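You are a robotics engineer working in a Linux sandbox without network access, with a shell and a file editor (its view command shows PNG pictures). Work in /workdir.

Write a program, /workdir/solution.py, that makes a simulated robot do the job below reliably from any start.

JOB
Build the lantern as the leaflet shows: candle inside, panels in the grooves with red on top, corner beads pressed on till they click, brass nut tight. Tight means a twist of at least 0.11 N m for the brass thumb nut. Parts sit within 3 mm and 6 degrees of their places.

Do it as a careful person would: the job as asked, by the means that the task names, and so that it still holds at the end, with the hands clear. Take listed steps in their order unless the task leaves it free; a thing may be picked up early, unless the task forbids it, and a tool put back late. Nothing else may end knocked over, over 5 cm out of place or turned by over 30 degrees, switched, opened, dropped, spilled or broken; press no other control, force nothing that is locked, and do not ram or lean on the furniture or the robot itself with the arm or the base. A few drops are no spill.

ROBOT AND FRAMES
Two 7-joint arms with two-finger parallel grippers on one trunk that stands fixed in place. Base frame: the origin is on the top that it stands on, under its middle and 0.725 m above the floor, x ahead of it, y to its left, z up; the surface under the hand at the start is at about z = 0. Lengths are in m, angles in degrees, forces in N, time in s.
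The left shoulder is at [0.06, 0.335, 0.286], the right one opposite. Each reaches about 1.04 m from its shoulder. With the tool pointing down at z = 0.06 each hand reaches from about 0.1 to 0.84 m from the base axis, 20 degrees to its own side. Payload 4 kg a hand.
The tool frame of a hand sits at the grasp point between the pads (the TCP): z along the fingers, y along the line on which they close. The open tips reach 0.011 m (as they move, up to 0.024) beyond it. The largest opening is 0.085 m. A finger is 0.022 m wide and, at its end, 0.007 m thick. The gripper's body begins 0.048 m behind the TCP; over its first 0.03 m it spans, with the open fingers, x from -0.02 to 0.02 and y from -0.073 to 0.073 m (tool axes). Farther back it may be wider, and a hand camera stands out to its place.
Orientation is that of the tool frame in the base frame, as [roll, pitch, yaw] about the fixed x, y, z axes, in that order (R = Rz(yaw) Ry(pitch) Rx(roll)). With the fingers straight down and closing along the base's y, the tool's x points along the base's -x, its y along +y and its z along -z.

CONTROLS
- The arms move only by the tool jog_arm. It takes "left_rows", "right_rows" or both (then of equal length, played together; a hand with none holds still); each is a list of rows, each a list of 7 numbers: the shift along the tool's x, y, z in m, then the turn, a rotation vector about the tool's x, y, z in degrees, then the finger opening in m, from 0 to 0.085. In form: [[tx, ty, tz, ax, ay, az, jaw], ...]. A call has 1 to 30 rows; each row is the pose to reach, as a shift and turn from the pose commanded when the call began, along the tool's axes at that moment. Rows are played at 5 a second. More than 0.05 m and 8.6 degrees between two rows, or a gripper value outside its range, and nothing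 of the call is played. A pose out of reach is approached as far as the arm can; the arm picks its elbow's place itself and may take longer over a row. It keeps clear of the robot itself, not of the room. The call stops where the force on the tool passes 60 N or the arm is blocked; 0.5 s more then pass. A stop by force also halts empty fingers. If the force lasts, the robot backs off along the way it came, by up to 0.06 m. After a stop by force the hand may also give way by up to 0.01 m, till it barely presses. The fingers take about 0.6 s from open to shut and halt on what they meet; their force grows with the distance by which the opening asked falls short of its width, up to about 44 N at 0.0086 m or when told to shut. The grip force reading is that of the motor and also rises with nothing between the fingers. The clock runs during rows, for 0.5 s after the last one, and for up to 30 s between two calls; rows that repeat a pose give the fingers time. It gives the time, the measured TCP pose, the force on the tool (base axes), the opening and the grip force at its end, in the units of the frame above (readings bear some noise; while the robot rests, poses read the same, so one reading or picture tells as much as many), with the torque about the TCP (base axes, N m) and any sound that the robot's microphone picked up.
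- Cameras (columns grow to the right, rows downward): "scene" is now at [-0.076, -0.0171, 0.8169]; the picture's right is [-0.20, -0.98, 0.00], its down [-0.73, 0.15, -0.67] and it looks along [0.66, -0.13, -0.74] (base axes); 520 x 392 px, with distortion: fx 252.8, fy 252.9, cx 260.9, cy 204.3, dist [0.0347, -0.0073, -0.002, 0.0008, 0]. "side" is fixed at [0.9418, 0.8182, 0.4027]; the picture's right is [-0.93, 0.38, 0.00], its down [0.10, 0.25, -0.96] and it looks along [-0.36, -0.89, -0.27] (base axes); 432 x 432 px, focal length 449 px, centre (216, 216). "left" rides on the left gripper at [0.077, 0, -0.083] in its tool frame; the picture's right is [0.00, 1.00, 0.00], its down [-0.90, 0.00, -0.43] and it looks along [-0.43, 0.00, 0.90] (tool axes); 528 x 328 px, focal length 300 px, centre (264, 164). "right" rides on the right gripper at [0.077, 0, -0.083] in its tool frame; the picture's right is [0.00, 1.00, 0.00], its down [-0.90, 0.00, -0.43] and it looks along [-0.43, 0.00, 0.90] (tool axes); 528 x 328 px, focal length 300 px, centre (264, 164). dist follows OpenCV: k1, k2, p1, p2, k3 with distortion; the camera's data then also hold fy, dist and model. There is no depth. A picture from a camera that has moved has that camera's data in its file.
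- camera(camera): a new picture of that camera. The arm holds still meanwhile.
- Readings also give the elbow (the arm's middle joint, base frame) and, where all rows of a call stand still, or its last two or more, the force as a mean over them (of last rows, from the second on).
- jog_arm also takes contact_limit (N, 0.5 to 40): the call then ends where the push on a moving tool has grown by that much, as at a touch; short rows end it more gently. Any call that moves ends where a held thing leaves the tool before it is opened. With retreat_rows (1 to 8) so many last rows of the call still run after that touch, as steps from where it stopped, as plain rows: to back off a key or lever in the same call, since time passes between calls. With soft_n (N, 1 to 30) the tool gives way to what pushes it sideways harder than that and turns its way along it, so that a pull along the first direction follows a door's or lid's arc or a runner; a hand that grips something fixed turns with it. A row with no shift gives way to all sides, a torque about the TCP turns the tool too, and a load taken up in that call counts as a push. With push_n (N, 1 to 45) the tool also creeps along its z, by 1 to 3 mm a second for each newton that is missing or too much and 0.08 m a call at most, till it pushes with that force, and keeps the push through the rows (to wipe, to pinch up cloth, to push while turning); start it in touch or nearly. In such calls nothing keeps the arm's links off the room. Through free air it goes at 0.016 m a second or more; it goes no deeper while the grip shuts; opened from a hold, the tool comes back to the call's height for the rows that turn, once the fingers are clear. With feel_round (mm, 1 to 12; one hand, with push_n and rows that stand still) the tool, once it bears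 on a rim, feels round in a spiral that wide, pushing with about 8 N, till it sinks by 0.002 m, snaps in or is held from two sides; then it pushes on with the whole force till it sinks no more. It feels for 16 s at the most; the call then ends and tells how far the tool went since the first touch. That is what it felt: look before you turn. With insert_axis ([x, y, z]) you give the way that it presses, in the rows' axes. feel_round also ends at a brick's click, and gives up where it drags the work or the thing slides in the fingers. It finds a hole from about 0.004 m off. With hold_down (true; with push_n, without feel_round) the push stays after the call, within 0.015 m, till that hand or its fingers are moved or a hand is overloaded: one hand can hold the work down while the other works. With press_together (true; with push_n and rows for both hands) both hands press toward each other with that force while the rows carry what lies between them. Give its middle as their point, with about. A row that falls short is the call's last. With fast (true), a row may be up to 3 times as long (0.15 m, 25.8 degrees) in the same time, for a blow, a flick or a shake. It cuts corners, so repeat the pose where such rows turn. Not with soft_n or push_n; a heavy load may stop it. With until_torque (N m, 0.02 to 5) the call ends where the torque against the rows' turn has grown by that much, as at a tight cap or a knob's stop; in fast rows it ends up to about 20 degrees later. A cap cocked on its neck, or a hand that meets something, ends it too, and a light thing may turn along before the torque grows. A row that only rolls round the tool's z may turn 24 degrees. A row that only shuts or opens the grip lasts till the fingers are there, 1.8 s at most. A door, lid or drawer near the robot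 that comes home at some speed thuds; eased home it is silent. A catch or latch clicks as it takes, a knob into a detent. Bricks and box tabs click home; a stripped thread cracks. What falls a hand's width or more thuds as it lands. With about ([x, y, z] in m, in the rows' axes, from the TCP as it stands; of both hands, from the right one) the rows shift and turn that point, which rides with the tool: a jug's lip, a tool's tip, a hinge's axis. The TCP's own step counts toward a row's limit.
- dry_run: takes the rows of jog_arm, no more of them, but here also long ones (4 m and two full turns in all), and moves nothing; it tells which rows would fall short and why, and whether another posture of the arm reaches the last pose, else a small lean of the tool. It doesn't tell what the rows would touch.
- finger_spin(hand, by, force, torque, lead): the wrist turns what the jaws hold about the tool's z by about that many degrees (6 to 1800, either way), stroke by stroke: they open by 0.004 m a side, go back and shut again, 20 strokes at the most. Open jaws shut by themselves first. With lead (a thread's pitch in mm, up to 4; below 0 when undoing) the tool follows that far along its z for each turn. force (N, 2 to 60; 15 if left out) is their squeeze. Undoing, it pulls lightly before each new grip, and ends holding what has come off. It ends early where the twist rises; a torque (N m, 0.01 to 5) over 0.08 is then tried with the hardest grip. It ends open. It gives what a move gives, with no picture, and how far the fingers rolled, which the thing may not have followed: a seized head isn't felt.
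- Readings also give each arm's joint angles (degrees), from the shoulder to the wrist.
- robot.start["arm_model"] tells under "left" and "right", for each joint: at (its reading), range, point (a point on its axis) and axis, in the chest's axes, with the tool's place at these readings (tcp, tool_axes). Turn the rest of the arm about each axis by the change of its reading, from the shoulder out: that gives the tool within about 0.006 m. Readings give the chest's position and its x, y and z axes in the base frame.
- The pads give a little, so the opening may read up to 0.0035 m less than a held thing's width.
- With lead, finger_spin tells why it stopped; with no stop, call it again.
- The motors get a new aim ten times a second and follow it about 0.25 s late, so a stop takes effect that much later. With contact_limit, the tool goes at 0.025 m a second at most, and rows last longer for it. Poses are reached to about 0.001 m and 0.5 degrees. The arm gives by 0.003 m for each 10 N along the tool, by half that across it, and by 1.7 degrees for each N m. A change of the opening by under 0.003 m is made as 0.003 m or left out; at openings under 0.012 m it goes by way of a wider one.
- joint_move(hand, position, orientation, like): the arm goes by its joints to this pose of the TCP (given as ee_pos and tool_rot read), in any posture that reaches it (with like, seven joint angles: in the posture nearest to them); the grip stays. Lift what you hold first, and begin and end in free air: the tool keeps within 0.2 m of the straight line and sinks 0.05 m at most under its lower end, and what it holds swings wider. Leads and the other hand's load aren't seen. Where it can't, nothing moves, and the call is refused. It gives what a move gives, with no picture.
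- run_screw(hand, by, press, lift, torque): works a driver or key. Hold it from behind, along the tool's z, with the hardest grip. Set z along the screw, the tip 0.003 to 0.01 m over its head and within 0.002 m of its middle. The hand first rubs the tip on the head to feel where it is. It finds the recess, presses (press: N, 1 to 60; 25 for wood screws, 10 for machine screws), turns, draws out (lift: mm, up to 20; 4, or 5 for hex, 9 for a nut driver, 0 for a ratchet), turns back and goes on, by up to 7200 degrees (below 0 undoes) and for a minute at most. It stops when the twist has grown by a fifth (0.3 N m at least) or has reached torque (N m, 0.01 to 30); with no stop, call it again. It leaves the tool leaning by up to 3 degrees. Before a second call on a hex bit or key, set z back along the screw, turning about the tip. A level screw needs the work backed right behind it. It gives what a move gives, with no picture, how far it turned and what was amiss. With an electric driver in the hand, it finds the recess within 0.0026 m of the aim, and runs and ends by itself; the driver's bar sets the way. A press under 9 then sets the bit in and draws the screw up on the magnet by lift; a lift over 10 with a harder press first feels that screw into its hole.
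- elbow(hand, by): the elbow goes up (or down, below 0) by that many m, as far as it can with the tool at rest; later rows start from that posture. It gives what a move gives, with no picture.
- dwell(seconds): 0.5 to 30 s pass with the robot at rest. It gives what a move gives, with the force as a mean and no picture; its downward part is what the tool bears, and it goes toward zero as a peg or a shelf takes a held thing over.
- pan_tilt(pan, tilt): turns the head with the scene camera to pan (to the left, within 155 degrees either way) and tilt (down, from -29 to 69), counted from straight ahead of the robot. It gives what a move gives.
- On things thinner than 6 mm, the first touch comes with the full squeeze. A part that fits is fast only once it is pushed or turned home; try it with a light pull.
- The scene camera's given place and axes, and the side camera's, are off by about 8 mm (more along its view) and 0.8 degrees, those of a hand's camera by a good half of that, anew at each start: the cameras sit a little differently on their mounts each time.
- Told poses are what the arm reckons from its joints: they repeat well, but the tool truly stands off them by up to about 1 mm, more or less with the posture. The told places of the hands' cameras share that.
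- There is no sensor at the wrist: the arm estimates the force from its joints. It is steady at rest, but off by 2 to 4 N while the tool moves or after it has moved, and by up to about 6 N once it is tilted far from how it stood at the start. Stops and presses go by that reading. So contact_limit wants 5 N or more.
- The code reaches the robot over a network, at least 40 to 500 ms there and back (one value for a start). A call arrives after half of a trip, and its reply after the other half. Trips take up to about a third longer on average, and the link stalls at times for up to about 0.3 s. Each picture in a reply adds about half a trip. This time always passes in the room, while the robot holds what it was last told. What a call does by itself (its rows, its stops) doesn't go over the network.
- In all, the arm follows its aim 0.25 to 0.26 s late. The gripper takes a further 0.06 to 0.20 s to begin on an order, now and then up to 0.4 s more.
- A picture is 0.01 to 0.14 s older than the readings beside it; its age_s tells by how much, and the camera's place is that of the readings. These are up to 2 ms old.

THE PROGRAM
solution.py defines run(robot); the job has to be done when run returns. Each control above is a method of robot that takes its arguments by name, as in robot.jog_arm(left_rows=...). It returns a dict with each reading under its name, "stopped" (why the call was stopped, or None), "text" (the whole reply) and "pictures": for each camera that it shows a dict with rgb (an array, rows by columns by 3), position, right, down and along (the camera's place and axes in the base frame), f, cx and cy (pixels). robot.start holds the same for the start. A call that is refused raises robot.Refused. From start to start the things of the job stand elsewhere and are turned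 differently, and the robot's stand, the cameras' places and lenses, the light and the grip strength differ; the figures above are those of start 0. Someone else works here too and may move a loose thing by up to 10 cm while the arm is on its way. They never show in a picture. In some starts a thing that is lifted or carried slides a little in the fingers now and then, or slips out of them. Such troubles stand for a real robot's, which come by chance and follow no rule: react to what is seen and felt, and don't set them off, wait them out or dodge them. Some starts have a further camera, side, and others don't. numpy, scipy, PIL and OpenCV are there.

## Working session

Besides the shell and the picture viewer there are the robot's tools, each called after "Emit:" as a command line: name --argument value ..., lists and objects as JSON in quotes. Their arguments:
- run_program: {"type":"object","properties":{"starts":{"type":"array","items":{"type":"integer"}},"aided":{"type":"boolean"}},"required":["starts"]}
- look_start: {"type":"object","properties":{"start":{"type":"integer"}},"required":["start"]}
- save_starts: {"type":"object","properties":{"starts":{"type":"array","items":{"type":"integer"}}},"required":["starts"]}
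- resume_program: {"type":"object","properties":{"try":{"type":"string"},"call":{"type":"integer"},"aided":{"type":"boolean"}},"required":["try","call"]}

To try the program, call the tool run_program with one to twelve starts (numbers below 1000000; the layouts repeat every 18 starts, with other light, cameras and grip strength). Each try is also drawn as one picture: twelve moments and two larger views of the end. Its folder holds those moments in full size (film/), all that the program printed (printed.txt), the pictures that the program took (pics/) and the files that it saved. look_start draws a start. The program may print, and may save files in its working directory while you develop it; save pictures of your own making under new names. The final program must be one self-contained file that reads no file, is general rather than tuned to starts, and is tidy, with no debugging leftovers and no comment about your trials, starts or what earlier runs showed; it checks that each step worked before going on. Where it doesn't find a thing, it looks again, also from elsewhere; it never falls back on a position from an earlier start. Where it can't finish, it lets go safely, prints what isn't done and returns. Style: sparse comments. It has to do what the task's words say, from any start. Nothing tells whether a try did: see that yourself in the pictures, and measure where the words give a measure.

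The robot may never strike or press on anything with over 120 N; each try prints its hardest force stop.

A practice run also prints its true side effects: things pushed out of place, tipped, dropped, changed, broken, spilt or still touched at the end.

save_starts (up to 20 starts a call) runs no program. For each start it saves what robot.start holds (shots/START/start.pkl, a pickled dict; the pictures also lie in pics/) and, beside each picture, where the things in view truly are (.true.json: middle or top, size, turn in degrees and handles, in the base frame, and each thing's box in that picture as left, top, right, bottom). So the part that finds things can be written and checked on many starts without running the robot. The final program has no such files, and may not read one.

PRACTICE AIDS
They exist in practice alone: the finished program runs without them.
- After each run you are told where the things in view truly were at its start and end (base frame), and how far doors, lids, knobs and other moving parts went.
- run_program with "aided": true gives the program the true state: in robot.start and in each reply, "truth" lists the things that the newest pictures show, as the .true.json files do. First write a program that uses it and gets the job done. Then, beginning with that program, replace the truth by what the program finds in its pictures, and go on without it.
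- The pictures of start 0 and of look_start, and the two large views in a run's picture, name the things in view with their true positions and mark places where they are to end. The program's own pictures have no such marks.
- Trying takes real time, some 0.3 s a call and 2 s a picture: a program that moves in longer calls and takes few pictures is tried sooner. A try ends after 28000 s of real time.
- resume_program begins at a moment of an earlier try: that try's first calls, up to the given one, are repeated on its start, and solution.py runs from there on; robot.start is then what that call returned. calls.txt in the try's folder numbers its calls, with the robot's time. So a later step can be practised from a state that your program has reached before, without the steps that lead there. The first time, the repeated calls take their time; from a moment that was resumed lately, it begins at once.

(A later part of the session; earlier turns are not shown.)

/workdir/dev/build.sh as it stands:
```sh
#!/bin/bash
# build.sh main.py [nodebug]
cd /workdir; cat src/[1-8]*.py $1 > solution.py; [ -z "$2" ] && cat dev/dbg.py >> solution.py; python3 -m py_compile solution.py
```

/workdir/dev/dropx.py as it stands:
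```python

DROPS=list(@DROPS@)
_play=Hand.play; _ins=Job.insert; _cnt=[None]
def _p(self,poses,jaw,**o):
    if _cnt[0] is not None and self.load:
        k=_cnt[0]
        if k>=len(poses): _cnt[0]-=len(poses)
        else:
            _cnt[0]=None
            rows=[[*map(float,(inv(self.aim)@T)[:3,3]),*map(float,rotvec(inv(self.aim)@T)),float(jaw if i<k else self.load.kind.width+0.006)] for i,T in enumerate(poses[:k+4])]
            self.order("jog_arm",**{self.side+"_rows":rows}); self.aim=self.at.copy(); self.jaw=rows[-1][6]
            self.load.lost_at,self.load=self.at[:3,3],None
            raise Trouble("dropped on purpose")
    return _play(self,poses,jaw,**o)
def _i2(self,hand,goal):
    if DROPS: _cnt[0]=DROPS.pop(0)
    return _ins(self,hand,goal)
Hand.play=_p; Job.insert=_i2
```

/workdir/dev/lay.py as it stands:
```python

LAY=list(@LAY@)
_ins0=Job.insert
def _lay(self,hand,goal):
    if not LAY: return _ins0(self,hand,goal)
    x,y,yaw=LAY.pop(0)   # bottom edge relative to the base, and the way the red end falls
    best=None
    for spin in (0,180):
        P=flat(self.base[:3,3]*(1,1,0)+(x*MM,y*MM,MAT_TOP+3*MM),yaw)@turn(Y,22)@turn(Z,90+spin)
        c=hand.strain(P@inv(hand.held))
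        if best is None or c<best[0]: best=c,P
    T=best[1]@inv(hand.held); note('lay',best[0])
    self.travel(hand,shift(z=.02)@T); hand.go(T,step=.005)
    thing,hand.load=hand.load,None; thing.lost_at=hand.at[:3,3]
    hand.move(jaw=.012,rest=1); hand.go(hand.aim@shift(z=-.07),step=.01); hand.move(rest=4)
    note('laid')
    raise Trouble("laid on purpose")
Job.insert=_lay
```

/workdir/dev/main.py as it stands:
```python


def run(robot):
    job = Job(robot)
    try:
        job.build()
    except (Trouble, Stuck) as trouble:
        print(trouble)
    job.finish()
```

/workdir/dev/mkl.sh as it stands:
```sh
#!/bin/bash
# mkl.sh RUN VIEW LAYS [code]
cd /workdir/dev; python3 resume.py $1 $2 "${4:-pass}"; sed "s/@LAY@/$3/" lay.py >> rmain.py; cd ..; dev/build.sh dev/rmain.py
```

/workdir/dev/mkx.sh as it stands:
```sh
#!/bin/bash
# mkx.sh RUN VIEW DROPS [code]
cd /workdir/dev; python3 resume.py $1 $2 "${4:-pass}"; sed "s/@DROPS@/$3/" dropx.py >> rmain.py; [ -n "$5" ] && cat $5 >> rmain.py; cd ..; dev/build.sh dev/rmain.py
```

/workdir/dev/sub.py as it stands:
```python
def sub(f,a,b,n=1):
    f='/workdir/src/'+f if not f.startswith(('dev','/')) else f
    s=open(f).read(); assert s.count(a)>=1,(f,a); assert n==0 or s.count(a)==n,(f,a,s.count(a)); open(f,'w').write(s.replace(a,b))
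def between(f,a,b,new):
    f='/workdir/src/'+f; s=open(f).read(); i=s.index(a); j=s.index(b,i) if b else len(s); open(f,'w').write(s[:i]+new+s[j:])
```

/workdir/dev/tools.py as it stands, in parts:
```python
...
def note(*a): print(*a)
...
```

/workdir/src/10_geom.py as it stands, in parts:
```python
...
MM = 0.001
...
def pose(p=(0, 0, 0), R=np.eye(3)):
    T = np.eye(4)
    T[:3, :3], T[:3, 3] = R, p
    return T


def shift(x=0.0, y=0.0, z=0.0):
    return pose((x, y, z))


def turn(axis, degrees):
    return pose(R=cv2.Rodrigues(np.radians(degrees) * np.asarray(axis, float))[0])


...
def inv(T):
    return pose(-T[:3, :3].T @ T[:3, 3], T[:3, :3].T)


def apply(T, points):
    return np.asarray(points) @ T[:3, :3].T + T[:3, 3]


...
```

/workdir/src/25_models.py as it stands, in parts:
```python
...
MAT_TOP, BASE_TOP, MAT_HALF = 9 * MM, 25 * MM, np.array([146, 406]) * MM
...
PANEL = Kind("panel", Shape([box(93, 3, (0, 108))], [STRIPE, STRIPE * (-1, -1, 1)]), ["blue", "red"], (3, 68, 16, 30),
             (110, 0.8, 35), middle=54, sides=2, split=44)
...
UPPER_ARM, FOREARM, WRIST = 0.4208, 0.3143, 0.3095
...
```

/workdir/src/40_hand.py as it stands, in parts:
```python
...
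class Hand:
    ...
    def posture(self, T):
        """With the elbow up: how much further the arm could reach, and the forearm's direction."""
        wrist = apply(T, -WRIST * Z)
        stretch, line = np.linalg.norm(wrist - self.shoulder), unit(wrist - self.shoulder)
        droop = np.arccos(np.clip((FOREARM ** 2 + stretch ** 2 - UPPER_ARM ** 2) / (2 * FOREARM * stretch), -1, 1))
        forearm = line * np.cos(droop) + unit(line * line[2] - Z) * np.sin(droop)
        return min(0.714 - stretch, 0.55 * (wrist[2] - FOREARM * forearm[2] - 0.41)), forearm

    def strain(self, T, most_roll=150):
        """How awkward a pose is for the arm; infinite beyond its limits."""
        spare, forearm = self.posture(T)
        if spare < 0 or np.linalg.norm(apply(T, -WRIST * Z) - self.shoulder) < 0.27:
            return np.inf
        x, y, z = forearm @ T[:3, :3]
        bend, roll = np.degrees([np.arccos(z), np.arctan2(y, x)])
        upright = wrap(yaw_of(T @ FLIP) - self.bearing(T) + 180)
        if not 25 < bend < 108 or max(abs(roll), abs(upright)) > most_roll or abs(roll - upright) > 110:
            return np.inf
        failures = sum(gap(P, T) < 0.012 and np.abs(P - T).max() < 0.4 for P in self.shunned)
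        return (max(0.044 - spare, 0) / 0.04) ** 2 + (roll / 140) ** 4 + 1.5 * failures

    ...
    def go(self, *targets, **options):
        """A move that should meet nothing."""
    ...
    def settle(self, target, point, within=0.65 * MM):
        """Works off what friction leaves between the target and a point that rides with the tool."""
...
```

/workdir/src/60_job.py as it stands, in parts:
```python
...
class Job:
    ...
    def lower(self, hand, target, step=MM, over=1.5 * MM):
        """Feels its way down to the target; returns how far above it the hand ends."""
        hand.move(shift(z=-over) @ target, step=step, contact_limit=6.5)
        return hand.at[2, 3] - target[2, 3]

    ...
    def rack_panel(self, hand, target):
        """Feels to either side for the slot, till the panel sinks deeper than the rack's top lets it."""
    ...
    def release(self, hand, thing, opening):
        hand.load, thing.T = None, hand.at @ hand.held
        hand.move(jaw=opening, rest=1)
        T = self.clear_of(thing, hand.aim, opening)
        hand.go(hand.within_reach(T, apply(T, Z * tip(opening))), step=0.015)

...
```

```bash
cd /workdir; grep -v "^  \." runs/035_start57/trace.txt | grep -v " check " | cut -c1-160; grep -B4 -A8 "fell short); looking" runs/035_start57/trace.txt | cut -c1-260
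```

```text
#5 v1 seen post 0.62 [448.9  66.2  81.4] 0.132 [0.59, 0.67]
#5 v1 placed post [-0.3 -1.   1.4] [-0.4 -0.9  1.4] 3.027
#10 v3 seen panel 0.88 [446.  212.8  63.5] 1.425 [0.9, 0.9]
#12 v4 seen panel 0.89 [446.  212.8  63.5] 1.469 [0.89, 0.9, 0.94]
#16 v4 move panel left True True 0.2
#17 v4 lay 0.083
the left arm did not get there (it fell short); looking again
#30 v4 left rack 0 13.402
#32 v4 left rack 1 13.377
#37 v4 left rack -1 13.928
#42 v4 left rack 2 12.651
#47 v4 left rack -2 12.253
#52 v4 left rack 3 12.425
#57 v4 left rack -3 15.879
#63 v4 left rack 4 19.4
#68 v4 left rack -4 21.105
#71 v4 left rack 0.5 12.589
#76 v4 left rack -0.5 12.315
#81 v4 left rack 1.5 12.364
#86 v4 left rack -1.5 12.141
#91 v4 left rack 2.5 12.638
#97 v4 left rack -2.5 16.466
#108 v7 base 0.768 325 [0.2 0.6] -0.053
#114 v9 seen panel 0.82 [447.5 213.9  64. ] 1.241 [0.82, 0.84]
#116 v10 seen panel 0.78 [447.4 213.5  64.1] 0.827 [0.83, 0.85, 0.6]
#122 v10 move panel right True True 0.4
#126 v10 perch 1.498
#131 v10 left panel 0.0
#138 v12 seen panel 0.87 [500.3 -37.3  79.9] 0.088 [0.88, 0.89]
#138 v12 placed panel [0.1 0.1 0.9] [-0.   0.1  0.9] 0.154
#17 v4 lay 0.083
  .18 12 t607.1 l at [480.7,164.4,185.2] [-179.3,0.0,-75.3] F[0.1,2.7,0.6] o2.7 j[7,28,-22,96,12,58,42] sw12 ez0.66  
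  .19 8 t609.4 l at [488.5,154.9,103.1] [158.4,-0.3,-89.9] F[-1.3,2.0,0.0] o2.7 j[4,51,-26,76,11,77,60] sw21 ez0.55  
  .20 4 t610.8 l at [489.4,154.3,91.8] [157.6,-0.3,-90.0] F[-1.4,4.0,17.9] o3.1 j[4,52,-26,76,11,76,61] sw22 ez0.55  
the left arm did not get there (it fell short); looking again
  .21 4 t612.3 l at [489.4,154.0,91.8] [157.7,-0.4,-90.0] F[-1.4,2.5,18.2] o3.1 j[4,52,-26,76,11,76,61] sw22 ez0.55  
  .22 13 t615.6 l at [487.6,155.2,203.7] [158.4,-0.3,-89.9] F[-0.3,0.6,-1.1] o2.7 j[4,44,-28,69,9,90,61] sw21 ez0.59  
  .23 elbow t616.9 l at [487.4,154.7,203.9] [158.4,-0.2,-89.9] F[0.4,-0.6,-1.0] o2.7 j[7,43,-20,70,4,90,64] sw15 ez0.60 ['left hand out of reach,approached as far as the arm can: row 1'] {'hand': 'left', 'by': 0.3}
  .24 12 t619.9 l at [454.0,198.3,187.4] [179.1,0.4,-158.0] F[1.1,1.9,-0.9] o2.7 j[-7,27,-37,102,20,58,120] sw18 ez0.66  
  .25 1 t620.8 l at [457.9,198.1,196.7] [178.8,-0.2,-158.0] F[-1.5,1.9,-1.1] o2.7 j[-7,27,-37,99,19,61,121] sw18 ez0.66  
  .26 5 t622.5 l at [446.7,212.2,136.4] [178.3,-0.4,179.5] F[0.5,1.9,1.4] o2.7 j[-10,32,-40,107,28,52,137] sw22 ez0.65  
  .27 2 t623.6 l at [446.4,212.1,135.0] [178.3,-0.4,179.5] F[0.3,2.4,0.8] o2.7 j[-10,32,-40,107,28,52,136] sw22 ez0.64  
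  .28 1 t624.5 l at [446.5,212.0,135.3] [178.3,-0.4,179.5] F[0.4,2.4,0.7] o2.7 j[-10,32,-40,107,28,52,136] sw22 ez0.64  
```

```bash
cd /workdir/dev; ./mkl.sh 021_start57 51 "[(-50,122,0)]" "job.todo=job.todo[:2]"
```

```text
view 51 is call 229 -> resume at call 228
```

Emit:
resume_program --try "021_start57" --call 229

```text
start 57: the program ran to its end; ended at 1111 s after 299 calls; force stops 0; side effects: none; picture: runs/036_start57/film.png
truly, at the start (base frame, m): battery candle middle [0.573, 0.153, 0.04], turned 142.0 degrees; grooved post middle [0.585, 0.205, 0.083], turned 90.0 degrees; grooved post middle [0.585, 0.265, 0.083], turned 90.0 degrees; grooved post middle [0.585, 0.325, 0.083], turned 90.0 degrees; grooved post middle [0.585, 0.385, 0.083], turned 90.0 degrees; red and blue panel middle [0.445, 0.214, 0.063], turned 180.0 degrees; red and blue panel middle [0.445, 0.27, 0.063], turned 180.0 degrees; red and blue panel middle [0.445, 0.326, 0.063], turned 180.0 degrees; red and blue panel middle [0.445, 0.382, 0.063], turned 180.0 degrees; top frame middle [0.436, -0.146, 0.04], turned 5.0 degrees; lantern roof middle [0.424, -0.334, 0.029], turned -134.0 degrees; red corner bead middle [0.563, -0.085, 0.019], turned -114.0 degrees; red corner bead middle [0.623, -0.017, 0.019], turned -48.0 degrees; red corner bead middle [0.63, -0.307, 0.019], turned 108.0 degrees; red corner bead middle [0.617, -0.392, 0.019], turned -10.0 degrees; brass thumb nut middle [0.52, -0.383, 0.024], turned 71.0 degrees
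truly, at the end (base frame, m): battery candle middle [0.5, 0.015, 0.056], turned 80.0 degrees; grooved post middle [0.552, 0.067, 0.085], turned 180.0 degrees; grooved post middle [0.552, -0.037, 0.085], turned 180.0 degrees; grooved post middle [0.448, -0.037, 0.085], turned -180.0 degrees; grooved post middle [0.448, 0.067, 0.085], turned 90.0 degrees; red and blue panel middle [0.499, -0.037, 0.079], turned 0.0 degrees; red and blue panel middle [0.445, 0.273, 0.063], turned 180.0 degrees; red and blue panel middle [0.445, 0.327, 0.063], turned 180.0 degrees; red and blue panel middle [0.445, 0.383, 0.063], turned 180.0 degrees; top frame middle [0.436, -0.146, 0.04], turned 5.0 degrees; lantern roof middle [0.424, -0.334, 0.029], turned -134.0 degrees; red corner bead middle [0.563, -0.085, 0.019], turned -114.0 degrees; red corner bead middle [0.623, -0.017, 0.019], turned -48.0 degrees; red corner bead middle [0.63, -0.307, 0.019], turned 108.0 degrees; red corner bead middle [0.617, -0.392, 0.019], turned -11.0 degrees; brass thumb nut middle [0.52, -0.383, 0.024], turned 71.0 degrees
laid on purpose; looking again
```

```bash
cd /workdir; grep -v "^  \." runs/036_start57/trace.txt | grep -v " check " | cut -c1-120 | awk '$3=="left"{printf " %s:%s", $5,$6; next}{printf "\n%s",$0}'
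```

```text
#5 v1 seen post 0.63 [448.7  66.4  81. ] 0.083 [0.57, 0.71]
#5 v1 placed post [-0.5 -0.8  1. ] [-0.6 -0.7  1. ] 2.369
#10 v3 seen panel 0.88 [446.  212.9  63.7] 1.421 [0.89, 0.9]
#12 v4 seen panel 0.9 [446.  212.9  63.7] 1.474 [0.89, 0.9, 0.97]
#17 v4 move panel left True True 0.2
#18 v4 lay 0.077
#24 v4 laid
laid on purpose; looking again
#41 v10 base 0.72 711 [-0.5  0.5] 0.076
#41 v10 landed 0.004
#41 v10 fallen panel 0.804 [515.7 137.8  11.3] 90.023
#51 v13 seen panel 0.88 [515.2 137.4  11.2] 90.768 [0.96, 0.85, 0.88]
#66 v16 seen panel 0.83 [376.4 139.3  10.2] 90.973 [0.92, 0.85, 0.75]
#70 v17 seen panel 0.72 [376.5 139.2  10.2] 91.257 [0.93, 0.84, 0.73, 0.47]
#76 v17 scoop -1.666 8.2
#78 v17 move panel right False False 52.2 0:20.324 1:20.724 -1:20.024 2:20.224 -2:20.224 3:20.424 -3:20.324 4:20.324 -4:20.524 0.5:20.824 -0.5:20.324 1.5:20.524 -1.5:20.524 2.5:20.524 -2.5:20.924
#155 v20 seen panel 0.78 [445.6 237.6  70.2] 137.783 [0.74, 0.9, 0.76]
#158 v21 seen panel 0.78 [445.7 237.4  70.3] 137.507 [0.81, 0.85, 0.72, 0.79]
#164 v21 scoop -2.342 13.6
#166 v21 move panel right False False 37.6 0:19.257 1:19.157 -1:-0.243
#191 v24 seen panel 0.89 [445.8 215.1  56.2] 89.825 [0.9, 0.9, 0.89]
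#193 v25 seen panel 0.88 [445.8 215.2  56.2] 89.806 [0.91, 0.89, 0.87, 0.85]
#197 v25 move panel right False False 16.6 0:20.607 1:20.707 -1:20.507 2:20.507 -2:20.707 3:20.607 -3:20.507 4:20.707 -4:20.707 0.5:20.507 -0.5:0.507
#251 v28 seen panel 0.82 [445.9 215.2  56.7] 90.126 [0.9, 0.79, 0.81]
#254 v29 seen panel 0.8 [445.8 214.9  56.6] 90.224 [0.86, 0.87, 0.71, 0.77]
#257 v29 move panel right False False 2.3 0:7.151
#276 v31 seen panel 0.89 [448.8 214.2  63.4] 0.475 [0.91, 0.9]
#278 v32 seen panel 0.9 [448.8 214.3  63.4] 0.349 [0.89, 0.9, 0.96]
#283 v32 move panel left True True 0.8
#287 v32 perch 1.451 0.0:
#298 v34 seen panel 0.88 [500.3 -37.5  79.9] 0.382 [0.9, 0.9]
#298 v34 placed panel [0.2 0.1 0.9] [-0.1 -0.2  0.9] 0.382
```

```bash
cd /workdir/dev; python3 - <<'E'
from sub import *
between('60_job.py','    def rack_panel(','    def release(','''    def rack_panel(self, hand, target):
        """Feels to either side for the slot, one end first, till the panel sinks deeper than the rack's top lets it."""
        foot = (target @ hand.held @ shift(z=PANEL.middle))[:3, 3] * (1, 1, 0) + Z * MAT_TOP
        across, top, height = target[:3, 1], None, 0.05
        tipped = pose(foot) @ turn(across, 5) @ pose(-foot) @ target
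        for aside in [0, *(sign * k for k in (0.7, 1.4, 2.1, 2.8, 3.5, 0.35, 1, 1.7, 2.4) for sign in (1, -1))]:
            trial = pose(across * aside * MM) @ tipped
            above = shift(z=height) @ trial
            hand.go(shift(z=above[2, 3] - hand.aim[2, 3]) @ hand.aim, above, step=0.005)
            hand.settle(above, apply(inv(target), foot), 0.4 * MM)
            left = self.lower(hand, trial, 2 * MM, 0.008)
            note("left", "rack", aside, left * 1e3)
            if left < (top or 0.028) - 0.008:
                self.lower(hand, pose(across * aside * MM) @ target, MM, 0.005)
                return
            top, height = left, left + 0.004

''')
E
./mkl.sh 021_start57 51 "[(-50,122,0)]" "job.todo=job.todo[:2]"
```

```text
view 51 is call 229 -> resume at call 228
```

Emit:
resume_program --try "021_start57" --call 229

```text
start 57: the program ran to its end; ended at 1109 s after 273 calls; force stops 0; side effects: none; picture: runs/037_start57/film.png
truly, at the start (base frame, m): battery candle middle [0.573, 0.153, 0.04], turned 142.0 degrees; grooved post middle [0.585, 0.205, 0.083], turned 90.0 degrees; grooved post middle [0.585, 0.265, 0.083], turned 90.0 degrees; grooved post middle [0.585, 0.325, 0.083], turned 90.0 degrees; grooved post middle [0.585, 0.385, 0.083], turned 90.0 degrees; red and blue panel middle [0.445, 0.214, 0.063], turned 180.0 degrees; red and blue panel middle [0.445, 0.27, 0.063], turned 180.0 degrees; red and blue panel middle [0.445, 0.326, 0.063], turned 180.0 degrees; red and blue panel middle [0.445, 0.382, 0.063], turned 180.0 degrees; top frame middle [0.436, -0.146, 0.04], turned 5.0 degrees; lantern roof middle [0.424, -0.334, 0.029], turned -134.0 degrees; red corner bead middle [0.563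, -0.085, 0.019], turned -114.0 degrees; red corner bead middle [0.623, -0.017, 0.019], turned -48.0 degrees; red corner bead middle [0.63, -0.307, 0.019], turned 108.0 degrees; red corner bead middle [0.617, -0.392, 0.019], turned -10.0 degrees; brass thumb nut middle [0.52, -0.383, 0.024], turned 71.0 degrees
truly, at the end (base frame, m): battery candle middle [0.501, 0.015, 0.056], turned 80.0 degrees; grooved post middle [0.552, 0.067, 0.085], turned 180.0 degrees; grooved post middle [0.552, -0.037, 0.085], turned 180.0 degrees; grooved post middle [0.448, -0.037, 0.085], turned 180.0 degrees; grooved post middle [0.448, 0.067, 0.085], turned 90.0 degrees; red and blue panel middle [0.5, -0.038, 0.079], turned 0.0 degrees; red and blue panel middle [0.445, 0.271, 0.063], turned 180.0 degrees; red and blue panel middle [0.445, 0.327, 0.063], turned 180.0 degrees; red and blue panel middle [0.445, 0.383, 0.063], turned 180.0 degrees; top frame middle [0.436, -0.146, 0.04], turned 5.0 degrees; lantern roof middle [0.424, -0.334, 0.029], turned -134.0 degrees; red corner bead middle [0.563, -0.085, 0.019], turned -114.0 degrees; red corner bead middle [0.623, -0.017, 0.019], turned -48.0 degrees; red corner bead middle [0.63, -0.307, 0.019], turned 108.0 degrees; red corner bead middle [0.617, -0.392, 0.019], turned -11.0 degrees; brass thumb nut middle [0.52, -0.383, 0.024], turned 71.0 degrees
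laid on purpose; looking again
```

```bash
cd /workdir; cat > dev/tr.sh <<'E'
#!/bin/bash
grep -v "^  \." /workdir/runs/$1/trace.txt | grep -v " check " | cut -c1-120 | awk '$3=="left"&&$4=="rack"{printf " %s:%s", $5,$6; next}{printf "\n%s",$0}'; echo
E
chmod +x dev/tr.sh; dev/tr.sh 037_start57
```

```text
#5 v1 seen post 0.62 [448.9  66.2  81.4] 0.132 [0.59, 0.67]
#5 v1 placed post [-0.3 -1.   1.4] [-0.4 -0.9  1.4] 3.027
#10 v3 seen panel 0.88 [446.  212.8  63.5] 1.425 [0.9, 0.9]
#12 v4 seen panel 0.89 [446.  212.8  63.5] 1.462 [0.89, 0.9, 0.94]
#17 v4 move panel left True True 0.2
#18 v4 lay 0.076
#24 v4 laid
laid on purpose; looking again
#41 v10 base 0.739 710 [-0.5  0.6] 0.043
#41 v10 landed 0.004
#41 v10 fallen panel 0.811 [515.9 138.4  10.5] 90.432
#51 v13 seen panel 0.9 [515.3 137.8  10.8] 90.792 [0.94, 0.92, 0.88]
#63 v16 seen panel 0.88 [514.9 137.8  10.8] 90.603 [0.9, 0.96, 0.81]
#84 v19 seen panel 0.82 [376.6 139.9  10.6] 90.701 [0.87, 0.87, 0.76]
#88 v20 seen panel 0.71 [376.6 139.8  10.6] 91.018 [0.91, 0.85, 0.71, 0.46]
#96 v20 scoop -1.82 12.2
#98 v20 move panel right False False 52.2 0:21.146 0.7:21.346 -0.7:21.046 1.4:21.046 -1.4:20.946 2.1:20.846 -2.1:20.846 2.8:20.946 -2.8:20.846 3.5:20.746 -3.5:2.046
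#157 v23 seen panel 0.85 [444.8 217.1  63.5] 177.959 [0.88, 0.85, 0.86]
#162 v24 seen panel 0.81 [444.8 216.9  63.6] 177.724 [0.89, 0.88, 0.87, 0.31]
#165 v24 move panel right False False 32.6 0:22.07 0.7:4.77
#191 v27 seen panel 0.86 [446.8 215.1  56. ] 89.782 [0.88, 0.85, 0.9]
#197 v28 seen panel 0.85 [446.7 215.2  56. ] 89.861 [0.89, 0.8, 0.92, 0.83]
#202 v28 move panel right False False 16.6 0:5.293
#222 v31 seen panel 0.9 [446.  214.9  55.5] 90.118 [0.92, 0.89, 0.91]
#225 v32 seen panel 0.85 [446.  214.8  55.4] 90.118 [0.92, 0.9, 0.89, 0.63]
#228 v32 move panel right False False 2.2 0:6.551
#246 v34 seen panel 0.87 [451.2 215.   63.5] 0.924 [0.89, 0.87]
#248 v35 seen panel 0.88 [451.2 215.   63.5] 0.889 [0.89, 0.86, 0.95]
#253 v35 move panel left True True 1.1
#257 v35 perch 0.407
#263 v35 left panel -0.2
#272 v37 seen panel 0.89 [500.3 -38.1  79.9] 0.2 [0.92, 0.9]
#272 v37 placed panel [ 0.2 -0.9  0.9] [-0.1 -0.8  0.9] 0.363
```

```bash
cd /workdir/dev; python3 - <<'E'
from sub import *
sub('60_job.py','''        for aside in [0, *(sign * k for k in (0.7, 1.4, 2.1, 2.8, 3.5, 0.35, 1, 1.7, 2.4) for sign in (1, -1))]:
''','''        for aside in sorted(np.arange(-8, 9) * 0.7, key=abs) + sorted(np.arange(-3.5, 4) * 0.7, key=abs):
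''')
E
./mkx.sh 021_start57 51 "[8]" "job.todo=job.todo[:2]"
```

```text
view 51 is call 229 -> resume at call 228
```

Emit:
resume_program --try "021_start57" --call 229

```text
start 57: the program ran to its end; ended at 1185 s after 287 calls; force stops 0; side effects: none; picture: runs/038_start57/film.png
truly, at the start (base frame, m): battery candle middle [0.573, 0.153, 0.04], turned 142.0 degrees; grooved post middle [0.585, 0.205, 0.083], turned 90.0 degrees; grooved post middle [0.585, 0.265, 0.083], turned 90.0 degrees; grooved post middle [0.585, 0.325, 0.083], turned 90.0 degrees; grooved post middle [0.585, 0.385, 0.083], turned 90.0 degrees; red and blue panel middle [0.445, 0.214, 0.063], turned 180.0 degrees; red and blue panel middle [0.445, 0.27, 0.063], turned 180.0 degrees; red and blue panel middle [0.445, 0.326, 0.063], turned 180.0 degrees; red and blue panel middle [0.445, 0.382, 0.063], turned 180.0 degrees; top frame middle [0.436, -0.146, 0.04], turned 5.0 degrees; lantern roof middle [0.424, -0.334, 0.029], turned -134.0 degrees; red corner bead middle [0.563, -0.085, 0.019], turned -114.0 degrees; red corner bead middle [0.623, -0.017, 0.019], turned -48.0 degrees; red corner bead middle [0.63, -0.307, 0.019], turned 108.0 degrees; red corner bead middle [0.617, -0.392, 0.019], turned -10.0 degrees; brass thumb nut middle [0.52, -0.383, 0.024], turned 71.0 degrees
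truly, at the end (base frame, m): battery candle middle [0.502, 0.015, 0.056], turned 80.0 degrees; grooved post middle [0.554, 0.066, 0.085], turned 179.0 degrees; grooved post middle [0.552, -0.037, 0.085], turned 178.0 degrees; grooved post middle [0.448, -0.036, 0.085], turned 179.0 degrees; grooved post middle [0.45, 0.067, 0.085], turned 89.0 degrees; red and blue panel middle [0.5, -0.037, 0.079], turned 180.0 degrees; red and blue panel middle [0.445, 0.269, 0.063], turned 180.0 degrees; red and blue panel middle [0.445, 0.325, 0.063], turned 180.0 degrees; red and blue panel middle [0.445, 0.381, 0.063], turned 180.0 degrees; top frame middle [0.436, -0.146, 0.04], turned 5.0 degrees; lantern roof middle [0.424, -0.334, 0.029], turned -134.0 degrees; red corner bead middle [0.563, -0.085, 0.019], turned -114.0 degrees; red corner bead middle [0.623, -0.017, 0.019], turned -48.0 degrees; red corner bead middle [0.63, -0.307, 0.019], turned 108.0 degrees; red corner bead middle [0.617, -0.392, 0.019], turned -11.0 degrees; brass thumb nut middle [0.52, -0.383, 0.024], turned 71.0 degrees
dropped on purpose; looking again
the right arm did not get there (it fell short); looking again
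the right arm did not get there (it fell short); looking again
the right arm did not get there (it fell short); looking again
the right arm did not get there (it fell short); looking again
the right arm did not get there (it fell short); looking again
the right arm did not get there (it fell short); looking again
the right arm did not get there (it fell short); looking again
the right arm did not get there (it fell short); looking again
the right arm did not get there (it fell short); looking again
```

```bash
cd /workdir; dev/tr.sh 038_start57 | tail -n +7; cd dev; ./mkx.sh 021_start57 51 "[4]" "job.todo=job.todo[:2]"
```

```text
dropped on purpose; looking again
#27 v7 base 0.775 324 [0.  0.1] 0.068
#27 v7 landed 0.002
#27 v7 fallen panel 0.856 [366.4  53.   10.1] 90.269
#35 v10 seen panel 0.88 [365.7  51.3  11. ] 90.469 [0.85, 0.91, 0.9]
the right arm did not get there (it fell short); looking again
#48 v13 base 0.722 334 [-0.3 -0. ] 0.296
#56 v16 seen panel 0.86 [365.3  51.6  11.3] 90.537 [0.83, 0.92, 0.85]
the right arm did not get there (it fell short); looking again
#70 v19 base 0.716 326 [-0.8  0.3] 0.263
#78 v22 seen panel 0.88 [365.4  51.5  11.2] 90.238 [0.87, 0.9, 0.89]
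the right arm did not get there (it fell short); looking again
#92 v25 base 0.748 329 [-0.6  0.4] 0.298
#100 v28 seen panel 0.86 [365.5  51.6  10.9] 90.294 [0.83, 0.9, 0.88]
the right arm did not get there (it fell short); looking again
#114 v31 base 0.73 325 [-0.7  0.4] 0.295
#122 v34 seen panel 0.86 [365.4  51.5  11. ] 90.003 [0.85, 0.87, 0.89]
the right arm did not get there (it fell short); looking again
#136 v37 base 0.743 329 [-0.7  0.1] 0.245
#144 v40 seen panel 0.87 [365.5  51.5  11. ] 90.171 [0.84, 0.88, 0.91]
the right arm did not get there (it fell short); looking again
#158 v43 base 0.743 326 [-0.6  0.3] 0.265
#166 v46 seen panel 0.83 [365.5  51.5  11.1] 90.622 [0.85, 0.93, 0.74]
the right arm did not get there (it fell short); looking again
#180 v49 base 0.739 327 [-0.8  0.5] 0.289
#188 v52 seen panel 0.88 [365.4  51.5  11.3] 90.442 [0.85, 0.91, 0.9]
the right arm did not get there (it fell short); looking again
#202 v55 base 0.731 327 [-0.6  0.2] 0.317
#210 v58 seen panel 0.84 [365.5  51.5  10.9] 90.441 [0.81, 0.89, 0.85]
the right arm did not get there (it fell short); looking again
#224 v61 base 0.741 325 [-0.5  0.4] 0.282
#232 v64 seen panel 0.88 [364.6  55.3  11.1] 90.364 [0.87, 0.89, 0.9]
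#236 v65 seen panel 0.85 [364.6  55.2  11.3] 90.18 [0.89, 0.86, 0.89, 0.81]
#242 v65 scoop -1.961 14.3
#244 v65 move panel right False False 22.9 0.0:0.931
#263 v67 seen panel 0.89 [452.6 215.8  64.1] 1.756 [0.88, 0.92]
#265 v68 seen panel 0.88 [452.6 215.7  64.1] 1.841 [0.88, 0.88, 0.96]
#270 v68 move panel left True True 1.8
#274 v68 perch 22.889
#279 v68 left panel 0.1
#286 v70 seen panel 0.9 [500.3 -37.3  79.8] 0.081 [0.94, 0.9]
#286 v70 placed panel [0.  0.1 0.8] [0.  0.  0.8] 0.664
view 51 is call 229 -> resume at call 228
```

Emit:
resume_program --try "021_start57" --call 229

```text
start 57: the program ran to its end; ended at 679 s after 55 calls; force stops 0; side effects: none; picture: runs/039_start57/film.png
truly, at the start (base frame, m): battery candle middle [0.573, 0.153, 0.04], turned 142.0 degrees; grooved post middle [0.585, 0.205, 0.083], turned 90.0 degrees; grooved post middle [0.585, 0.265, 0.083], turned 90.0 degrees; grooved post middle [0.585, 0.325, 0.083], turned 90.0 degrees; grooved post middle [0.585, 0.385, 0.083], turned 90.0 degrees; red and blue panel middle [0.445, 0.214, 0.063], turned 180.0 degrees; red and blue panel middle [0.445, 0.27, 0.063], turned 180.0 degrees; red and blue panel middle [0.445, 0.326, 0.063], turned 180.0 degrees; red and blue panel middle [0.445, 0.382, 0.063], turned 180.0 degrees; top frame middle [0.436, -0.146, 0.04], turned 5.0 degrees; lantern roof middle [0.424, -0.334, 0.029], turned -134.0 degrees; red corner bead middle [0.563, -0.085, 0.019], turned -114.0 degrees; red corner bead middle [0.623, -0.017, 0.019], turned -48.0 degrees; red corner bead middle [0.63, -0.307, 0.019], turned 108.0 degrees; red corner bead middle [0.617, -0.392, 0.019], turned -10.0 degrees; brass thumb nut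 middle [0.52, -0.383, 0.024], turned 71.0 degrees
truly, at the end (base frame, m): battery candle middle [0.5, 0.015, 0.056], turned 80.0 degrees; grooved post middle [0.552, 0.067, 0.085], turned 180.0 degrees; grooved post middle [0.552, -0.037, 0.085], turned 180.0 degrees; grooved post middle [0.448, -0.037, 0.085], turned 180.0 degrees; grooved post middle [0.448, 0.067, 0.085], turned 90.0 degrees; red and blue panel middle [0.499, -0.037, 0.079], turned 180.0 degrees; red and blue panel middle [0.445, 0.269, 0.063], turned 180.0 degrees; red and blue panel middle [0.445, 0.325, 0.063], turned 180.0 degrees; red and blue panel middle [0.445, 0.381, 0.063], turned 180.0 degrees; top frame middle [0.436, -0.146, 0.04], turned 5.0 degrees; lantern roof middle [0.424, -0.334, 0.029], turned -134.0 degrees; red corner bead middle [0.563, -0.085, 0.019], turned -114.0 degrees; red corner bead middle [0.623, -0.017, 0.019], turned -48.0 degrees; red corner bead middle [0.63, -0.307, 0.019], turned 108.0 degrees; red corner bead middle [0.617, -0.392, 0.019], turned -11.0 degrees; brass thumb nut middle [0.52, -0.383, 0.024], turned 71.0 degrees
dropped on purpose; looking again
```

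```bash
cd /workdir; dev/tr.sh 039_start57 | tail -n +7
```

```text
dropped on purpose; looking again
#27 v7 base 0.757 324 [-0.1  0.1] 0.014
#27 v7 landed 0.002
#27 v7 fallen panel 0.783 [446.8 212.7  65.5] 3.629
#32 v9 seen panel 0.89 [443.9 211.9  63.6] 3.003 [0.92, 0.88]
#34 v10 seen panel 0.9 [443.9 211.9  63.6] 3.033 [0.92, 0.88, 0.94]
#39 v10 move panel left True True 0.0
#43 v10 perch 0.767
#47 v10 left panel -0.2
#54 v12 seen panel 0.89 [500.3 -37.8  79.3] 0.296 [0.9, 0.91]
#54 v12 placed panel [ 0.2 -0.7  0.3] [-0.1 -0.4  0.3] 0.498
```

```bash
cd /workdir; grep -B4 -A3 "fell short); looking" runs/038_start57/trace.txt | cut -c1-330 | sed -n '1,8p;19,26p;73,80p'; sed -n '/#232 v64/,/#242 v65/p' runs/038_start57/trace.txt | cut -c1-250
```

```text
  .34 9 t636.3 r at [366.4,51.9,110.3] [179.9,0.0,151.2] F[-0.4,-1.1,-0.2] o85.3 j[33,40,-29,93,23,52,81] sw-20 ez0.61  
#35 v10 seen panel 0.88 [365.7  51.3  11. ] 90.469 [0.85, 0.91, 0.9]
  .36 9 t644.4 r at [324.1,97.4,121.7] [-180.0,0.0,78.7] F[-0.1,0.0,-0.3] o20.4 j[52,38,-10,90,8,53,14] sw-7 ez0.62  
  .37 13 t650.0 r at [305.2,118.0,107.0] [134.7,-0.1,46.3] F[0.1,-0.4,0.7] o20.4 j[60,69,-52,68,71,109,-67] sw-49 ez0.44 ['right hand out of reach,approached as far as the arm can: row 11 (row 11: the arm would meet the other arm; short by 0.01 m and 0.0 degrees)'] 
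the right arm did not get there (it fell short); looking again
  .38 4 t651.5 r at [305.4,117.9,107.0] [134.8,-0.1,46.3] F[0.2,-0.4,0.7] o20.4 j[60,68,-52,68,71,109,-67] sw-49 ez0.44  
  .39 2 t653.0 r at [305.4,117.9,106.9] [134.8,-0.1,46.3] F[0.2,-0.3,0.8] o32.3 j[60,68,-52,68,71,109,-67] sw-49 ez0.44  
  .40 4 t654.5 r at [305.3,117.4,156.3] [134.7,-0.1,46.4] F[1.0,0.5,-0.3] o32.3 j[64,60,-40,67,60,105,-60] sw-35 ez0.50  
#78 v22 seen panel 0.88 [365.4  51.5  11.2] 90.238 [0.87, 0.9, 0.89]
  .79 elbow t737.6 r at [367.1,52.8,112.2] [179.6,0.0,151.2] F[0.8,-0.9,2.4] o85.3 j[39,38,-19,94,15,50,88] sw-13 ez0.62 ['right hand out of reach,approached as far as the arm can: row 1'] {'hand': 'right', 'by': 0.3}
  .80 9 t740.0 r at [326.0,98.6,122.0] [180.0,-0.2,78.6] F[-0.5,-0.1,0.4] o20.4 j[59,37,2,90,-1,52,22] sw-0 ez0.62  
  .81 13 t745.5 r at [306.7,119.9,107.7] [134.9,-0.7,46.6] F[0.5,0.1,1.8] o20.4 j[64,64,-41,69,63,102,-64] sw-38 ez0.47 ['right hand out of reach,approached as far as the arm can: row 11 (row 11: the arm would meet the other arm; short by 0.01 m and 0.0 degrees)'] 
the right arm did not get there (it fell short); looking again
  .82 4 t747.0 r at [306.8,119.6,107.3] [135.0,-0.7,46.7] F[0.8,-0.1,1.5] o20.4 j[64,64,-41,69,63,102,-64] sw-38 ez0.47  
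  .83 2 t748.3 r at [306.8,119.6,107.3] [135.0,-0.7,46.7] F[0.8,-0.1,1.5] o32.3 j[64,64,-41,69,63,102,-64] sw-38 ez0.47  
  .84 4 t749.7 r at [306.8,119.4,158.0] [135.0,-0.7,46.7] F[0.5,-0.3,-1.9] o32.3 j[65,59,-38,67,60,104,-60] sw-34 ez0.51  
#210 v58 seen panel 0.84 [365.5  51.5  10.9] 90.441 [0.81, 0.89, 0.85]
  .211 elbow t1023.9 r at [367.8,51.3,110.9] [179.7,0.2,151.3] F[0.3,0.8,-0.7] o84.7 j[39,38,-19,94,15,50,88] sw-13 ez0.62 ['right hand out of reach,approached as far as the arm can: row 1'] {'hand': 'right', 'by': 0.3}
  .212 9 t1026.4 r at [326.2,98.2,121.2] [179.9,0.1,78.6] F[-0.7,-1.6,-1.1] o20.4 j[59,37,1,90,-1,53,21] sw-0 ez0.62  
  .213 13 t1032.8 r at [307.3,118.7,106.3] [134.3,-0.5,46.4] F[0.2,-0.8,1.7] o20.4 j[58,71,-58,68,75,112,-69] sw-54 ez0.43 ['right hand out of reach,approached as far as the arm can: row 11 (row 11: the arm would meet the other arm; short by 0.01 m and 0.0 degrees)','the right upper arm leant on something,up to 24 N'] 
the right arm did not get there (it fell short); looking again
  .214 4 t1034.3 r at [307.3,118.5,105.9] [134.4,-0.4,46.4] F[0.2,-0.9,1.7] o20.4 j[58,71,-58,68,75,112,-69] sw-54 ez0.43  
  .215 2 t1035.6 r at [307.3,118.5,105.9] [134.4,-0.4,46.4] F[0.1,-0.9,1.7] o32.3 j[58,71,-58,68,75,112,-69] sw-54 ez0.43  
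  .216 4 t1037.0 r at [307.9,118.8,155.6] [134.4,-0.5,46.4] F[1.5,1.0,-0.8] o32.3 j[62,62,-47,67,65,109,-62] sw-42 ez0.49  
#232 v64 seen panel 0.88 [364.6  55.3  11.1] 90.364 [0.87, 0.89, 0.9]
  .233 elbow t1071.5 r at [368.7,51.9,111.0] [179.8,0.0,150.8] F[1.8,0.9,-0.3] o85.3 j[39,38,-18,93,14,51,88] sw-12 ez0.62 ['right hand out of reach,approached as far as the arm can: row 1'] {'hand': 'right', 'by': 0.3}
  .234 9 t1074.2 r at [334.1,97.0,118.0] [-179.8,0.0,81.7] F[-0.9,0.5,0.9] o20.1 j[57,38,-1,90,0,53,24] sw-2 ez0.62  
  .235 12 t1078.0 r at [313.8,123.1,42.6] [144.8,-0.4,43.8] F[0.9,0.6,0.5] o20.1 j[89,60,23,74,11,67,-36] sw19 ez0.49  
#236 v65 seen panel 0.85 [364.6  55.2  11.3] 90.18 [0.89, 0.86, 0.89, 0.81]
  .237 4 t1080.0 r at [319.9,116.3,32.6] [145.0,-0.7,43.8] F[-0.2,1.2,0.8] o20.1 j[89,60,24,75,10,65,-35] sw20 ez0.49  {'contact_limit': 7}
  .238 1 t1080.9 r at [320.8,115.2,30.6] [145.0,-0.7,43.7] F[-0.1,1.3,-0.1] o20.1 j[89,61,24,76,10,64,-35] sw20 ez0.49  
  .239 1 t1081.8 r at [318.1,114.3,30.4] [145.1,-0.7,43.8] F[2.0,0.9,0.7] o20.1 j[89,60,24,76,10,64,-36] sw20 ez0.49  
  .240 3 t1083.1 r at [318.0,114.9,28.0] [145.0,-0.7,43.7] F[1.0,-1.0,4.5] o19.7 j[89,61,24,76,10,64,-36] sw20 ez0.49  {'contact_limit': 6.5}
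  .241 8 t1085.5 r at [324.7,107.4,28.2] [145.1,-0.7,43.7] F[0.2,2.5,-0.5] o20.1 j[89,60,24,77,10,63,-35] sw20 ez0.49 ['stopped in row 8 (right hand): touch'] {'contact_limit': 7}
  .242 2 t1086.8 r at [323.5,108.4,29.1] [144.5,-0.5,44.0] F[0.8,3.0,2.7] o14.3 j[89,61,25,77,11,64,-35] sw20 ez0.49  
#242 v65 scoop -1.961 14.3
```

```bash
cd /workdir/dev; python3 - <<'E'
from sub import *
sub('40_hand.py','''        spare, forearm = self.posture(T)
        if spare < 0 or np.linalg.norm(apply(T, -WRIST * Z) - self.shoulder) < 0.27:
            return np.inf
''','''        spare, forearm = self.posture(T)
        wrist, other_shoulder = apply(T, -WRIST * Z), self.shoulder * (1, -1, 1)
        if spare < 0 or np.linalg.norm(wrist - self.shoulder) < 0.27 or np.hypot(*(wrist - other_shoulder)[:2]) < 0.17:
            return np.inf
''')
E
cd ..; dev/build.sh dev/main.py
```

```text
(no output)
```

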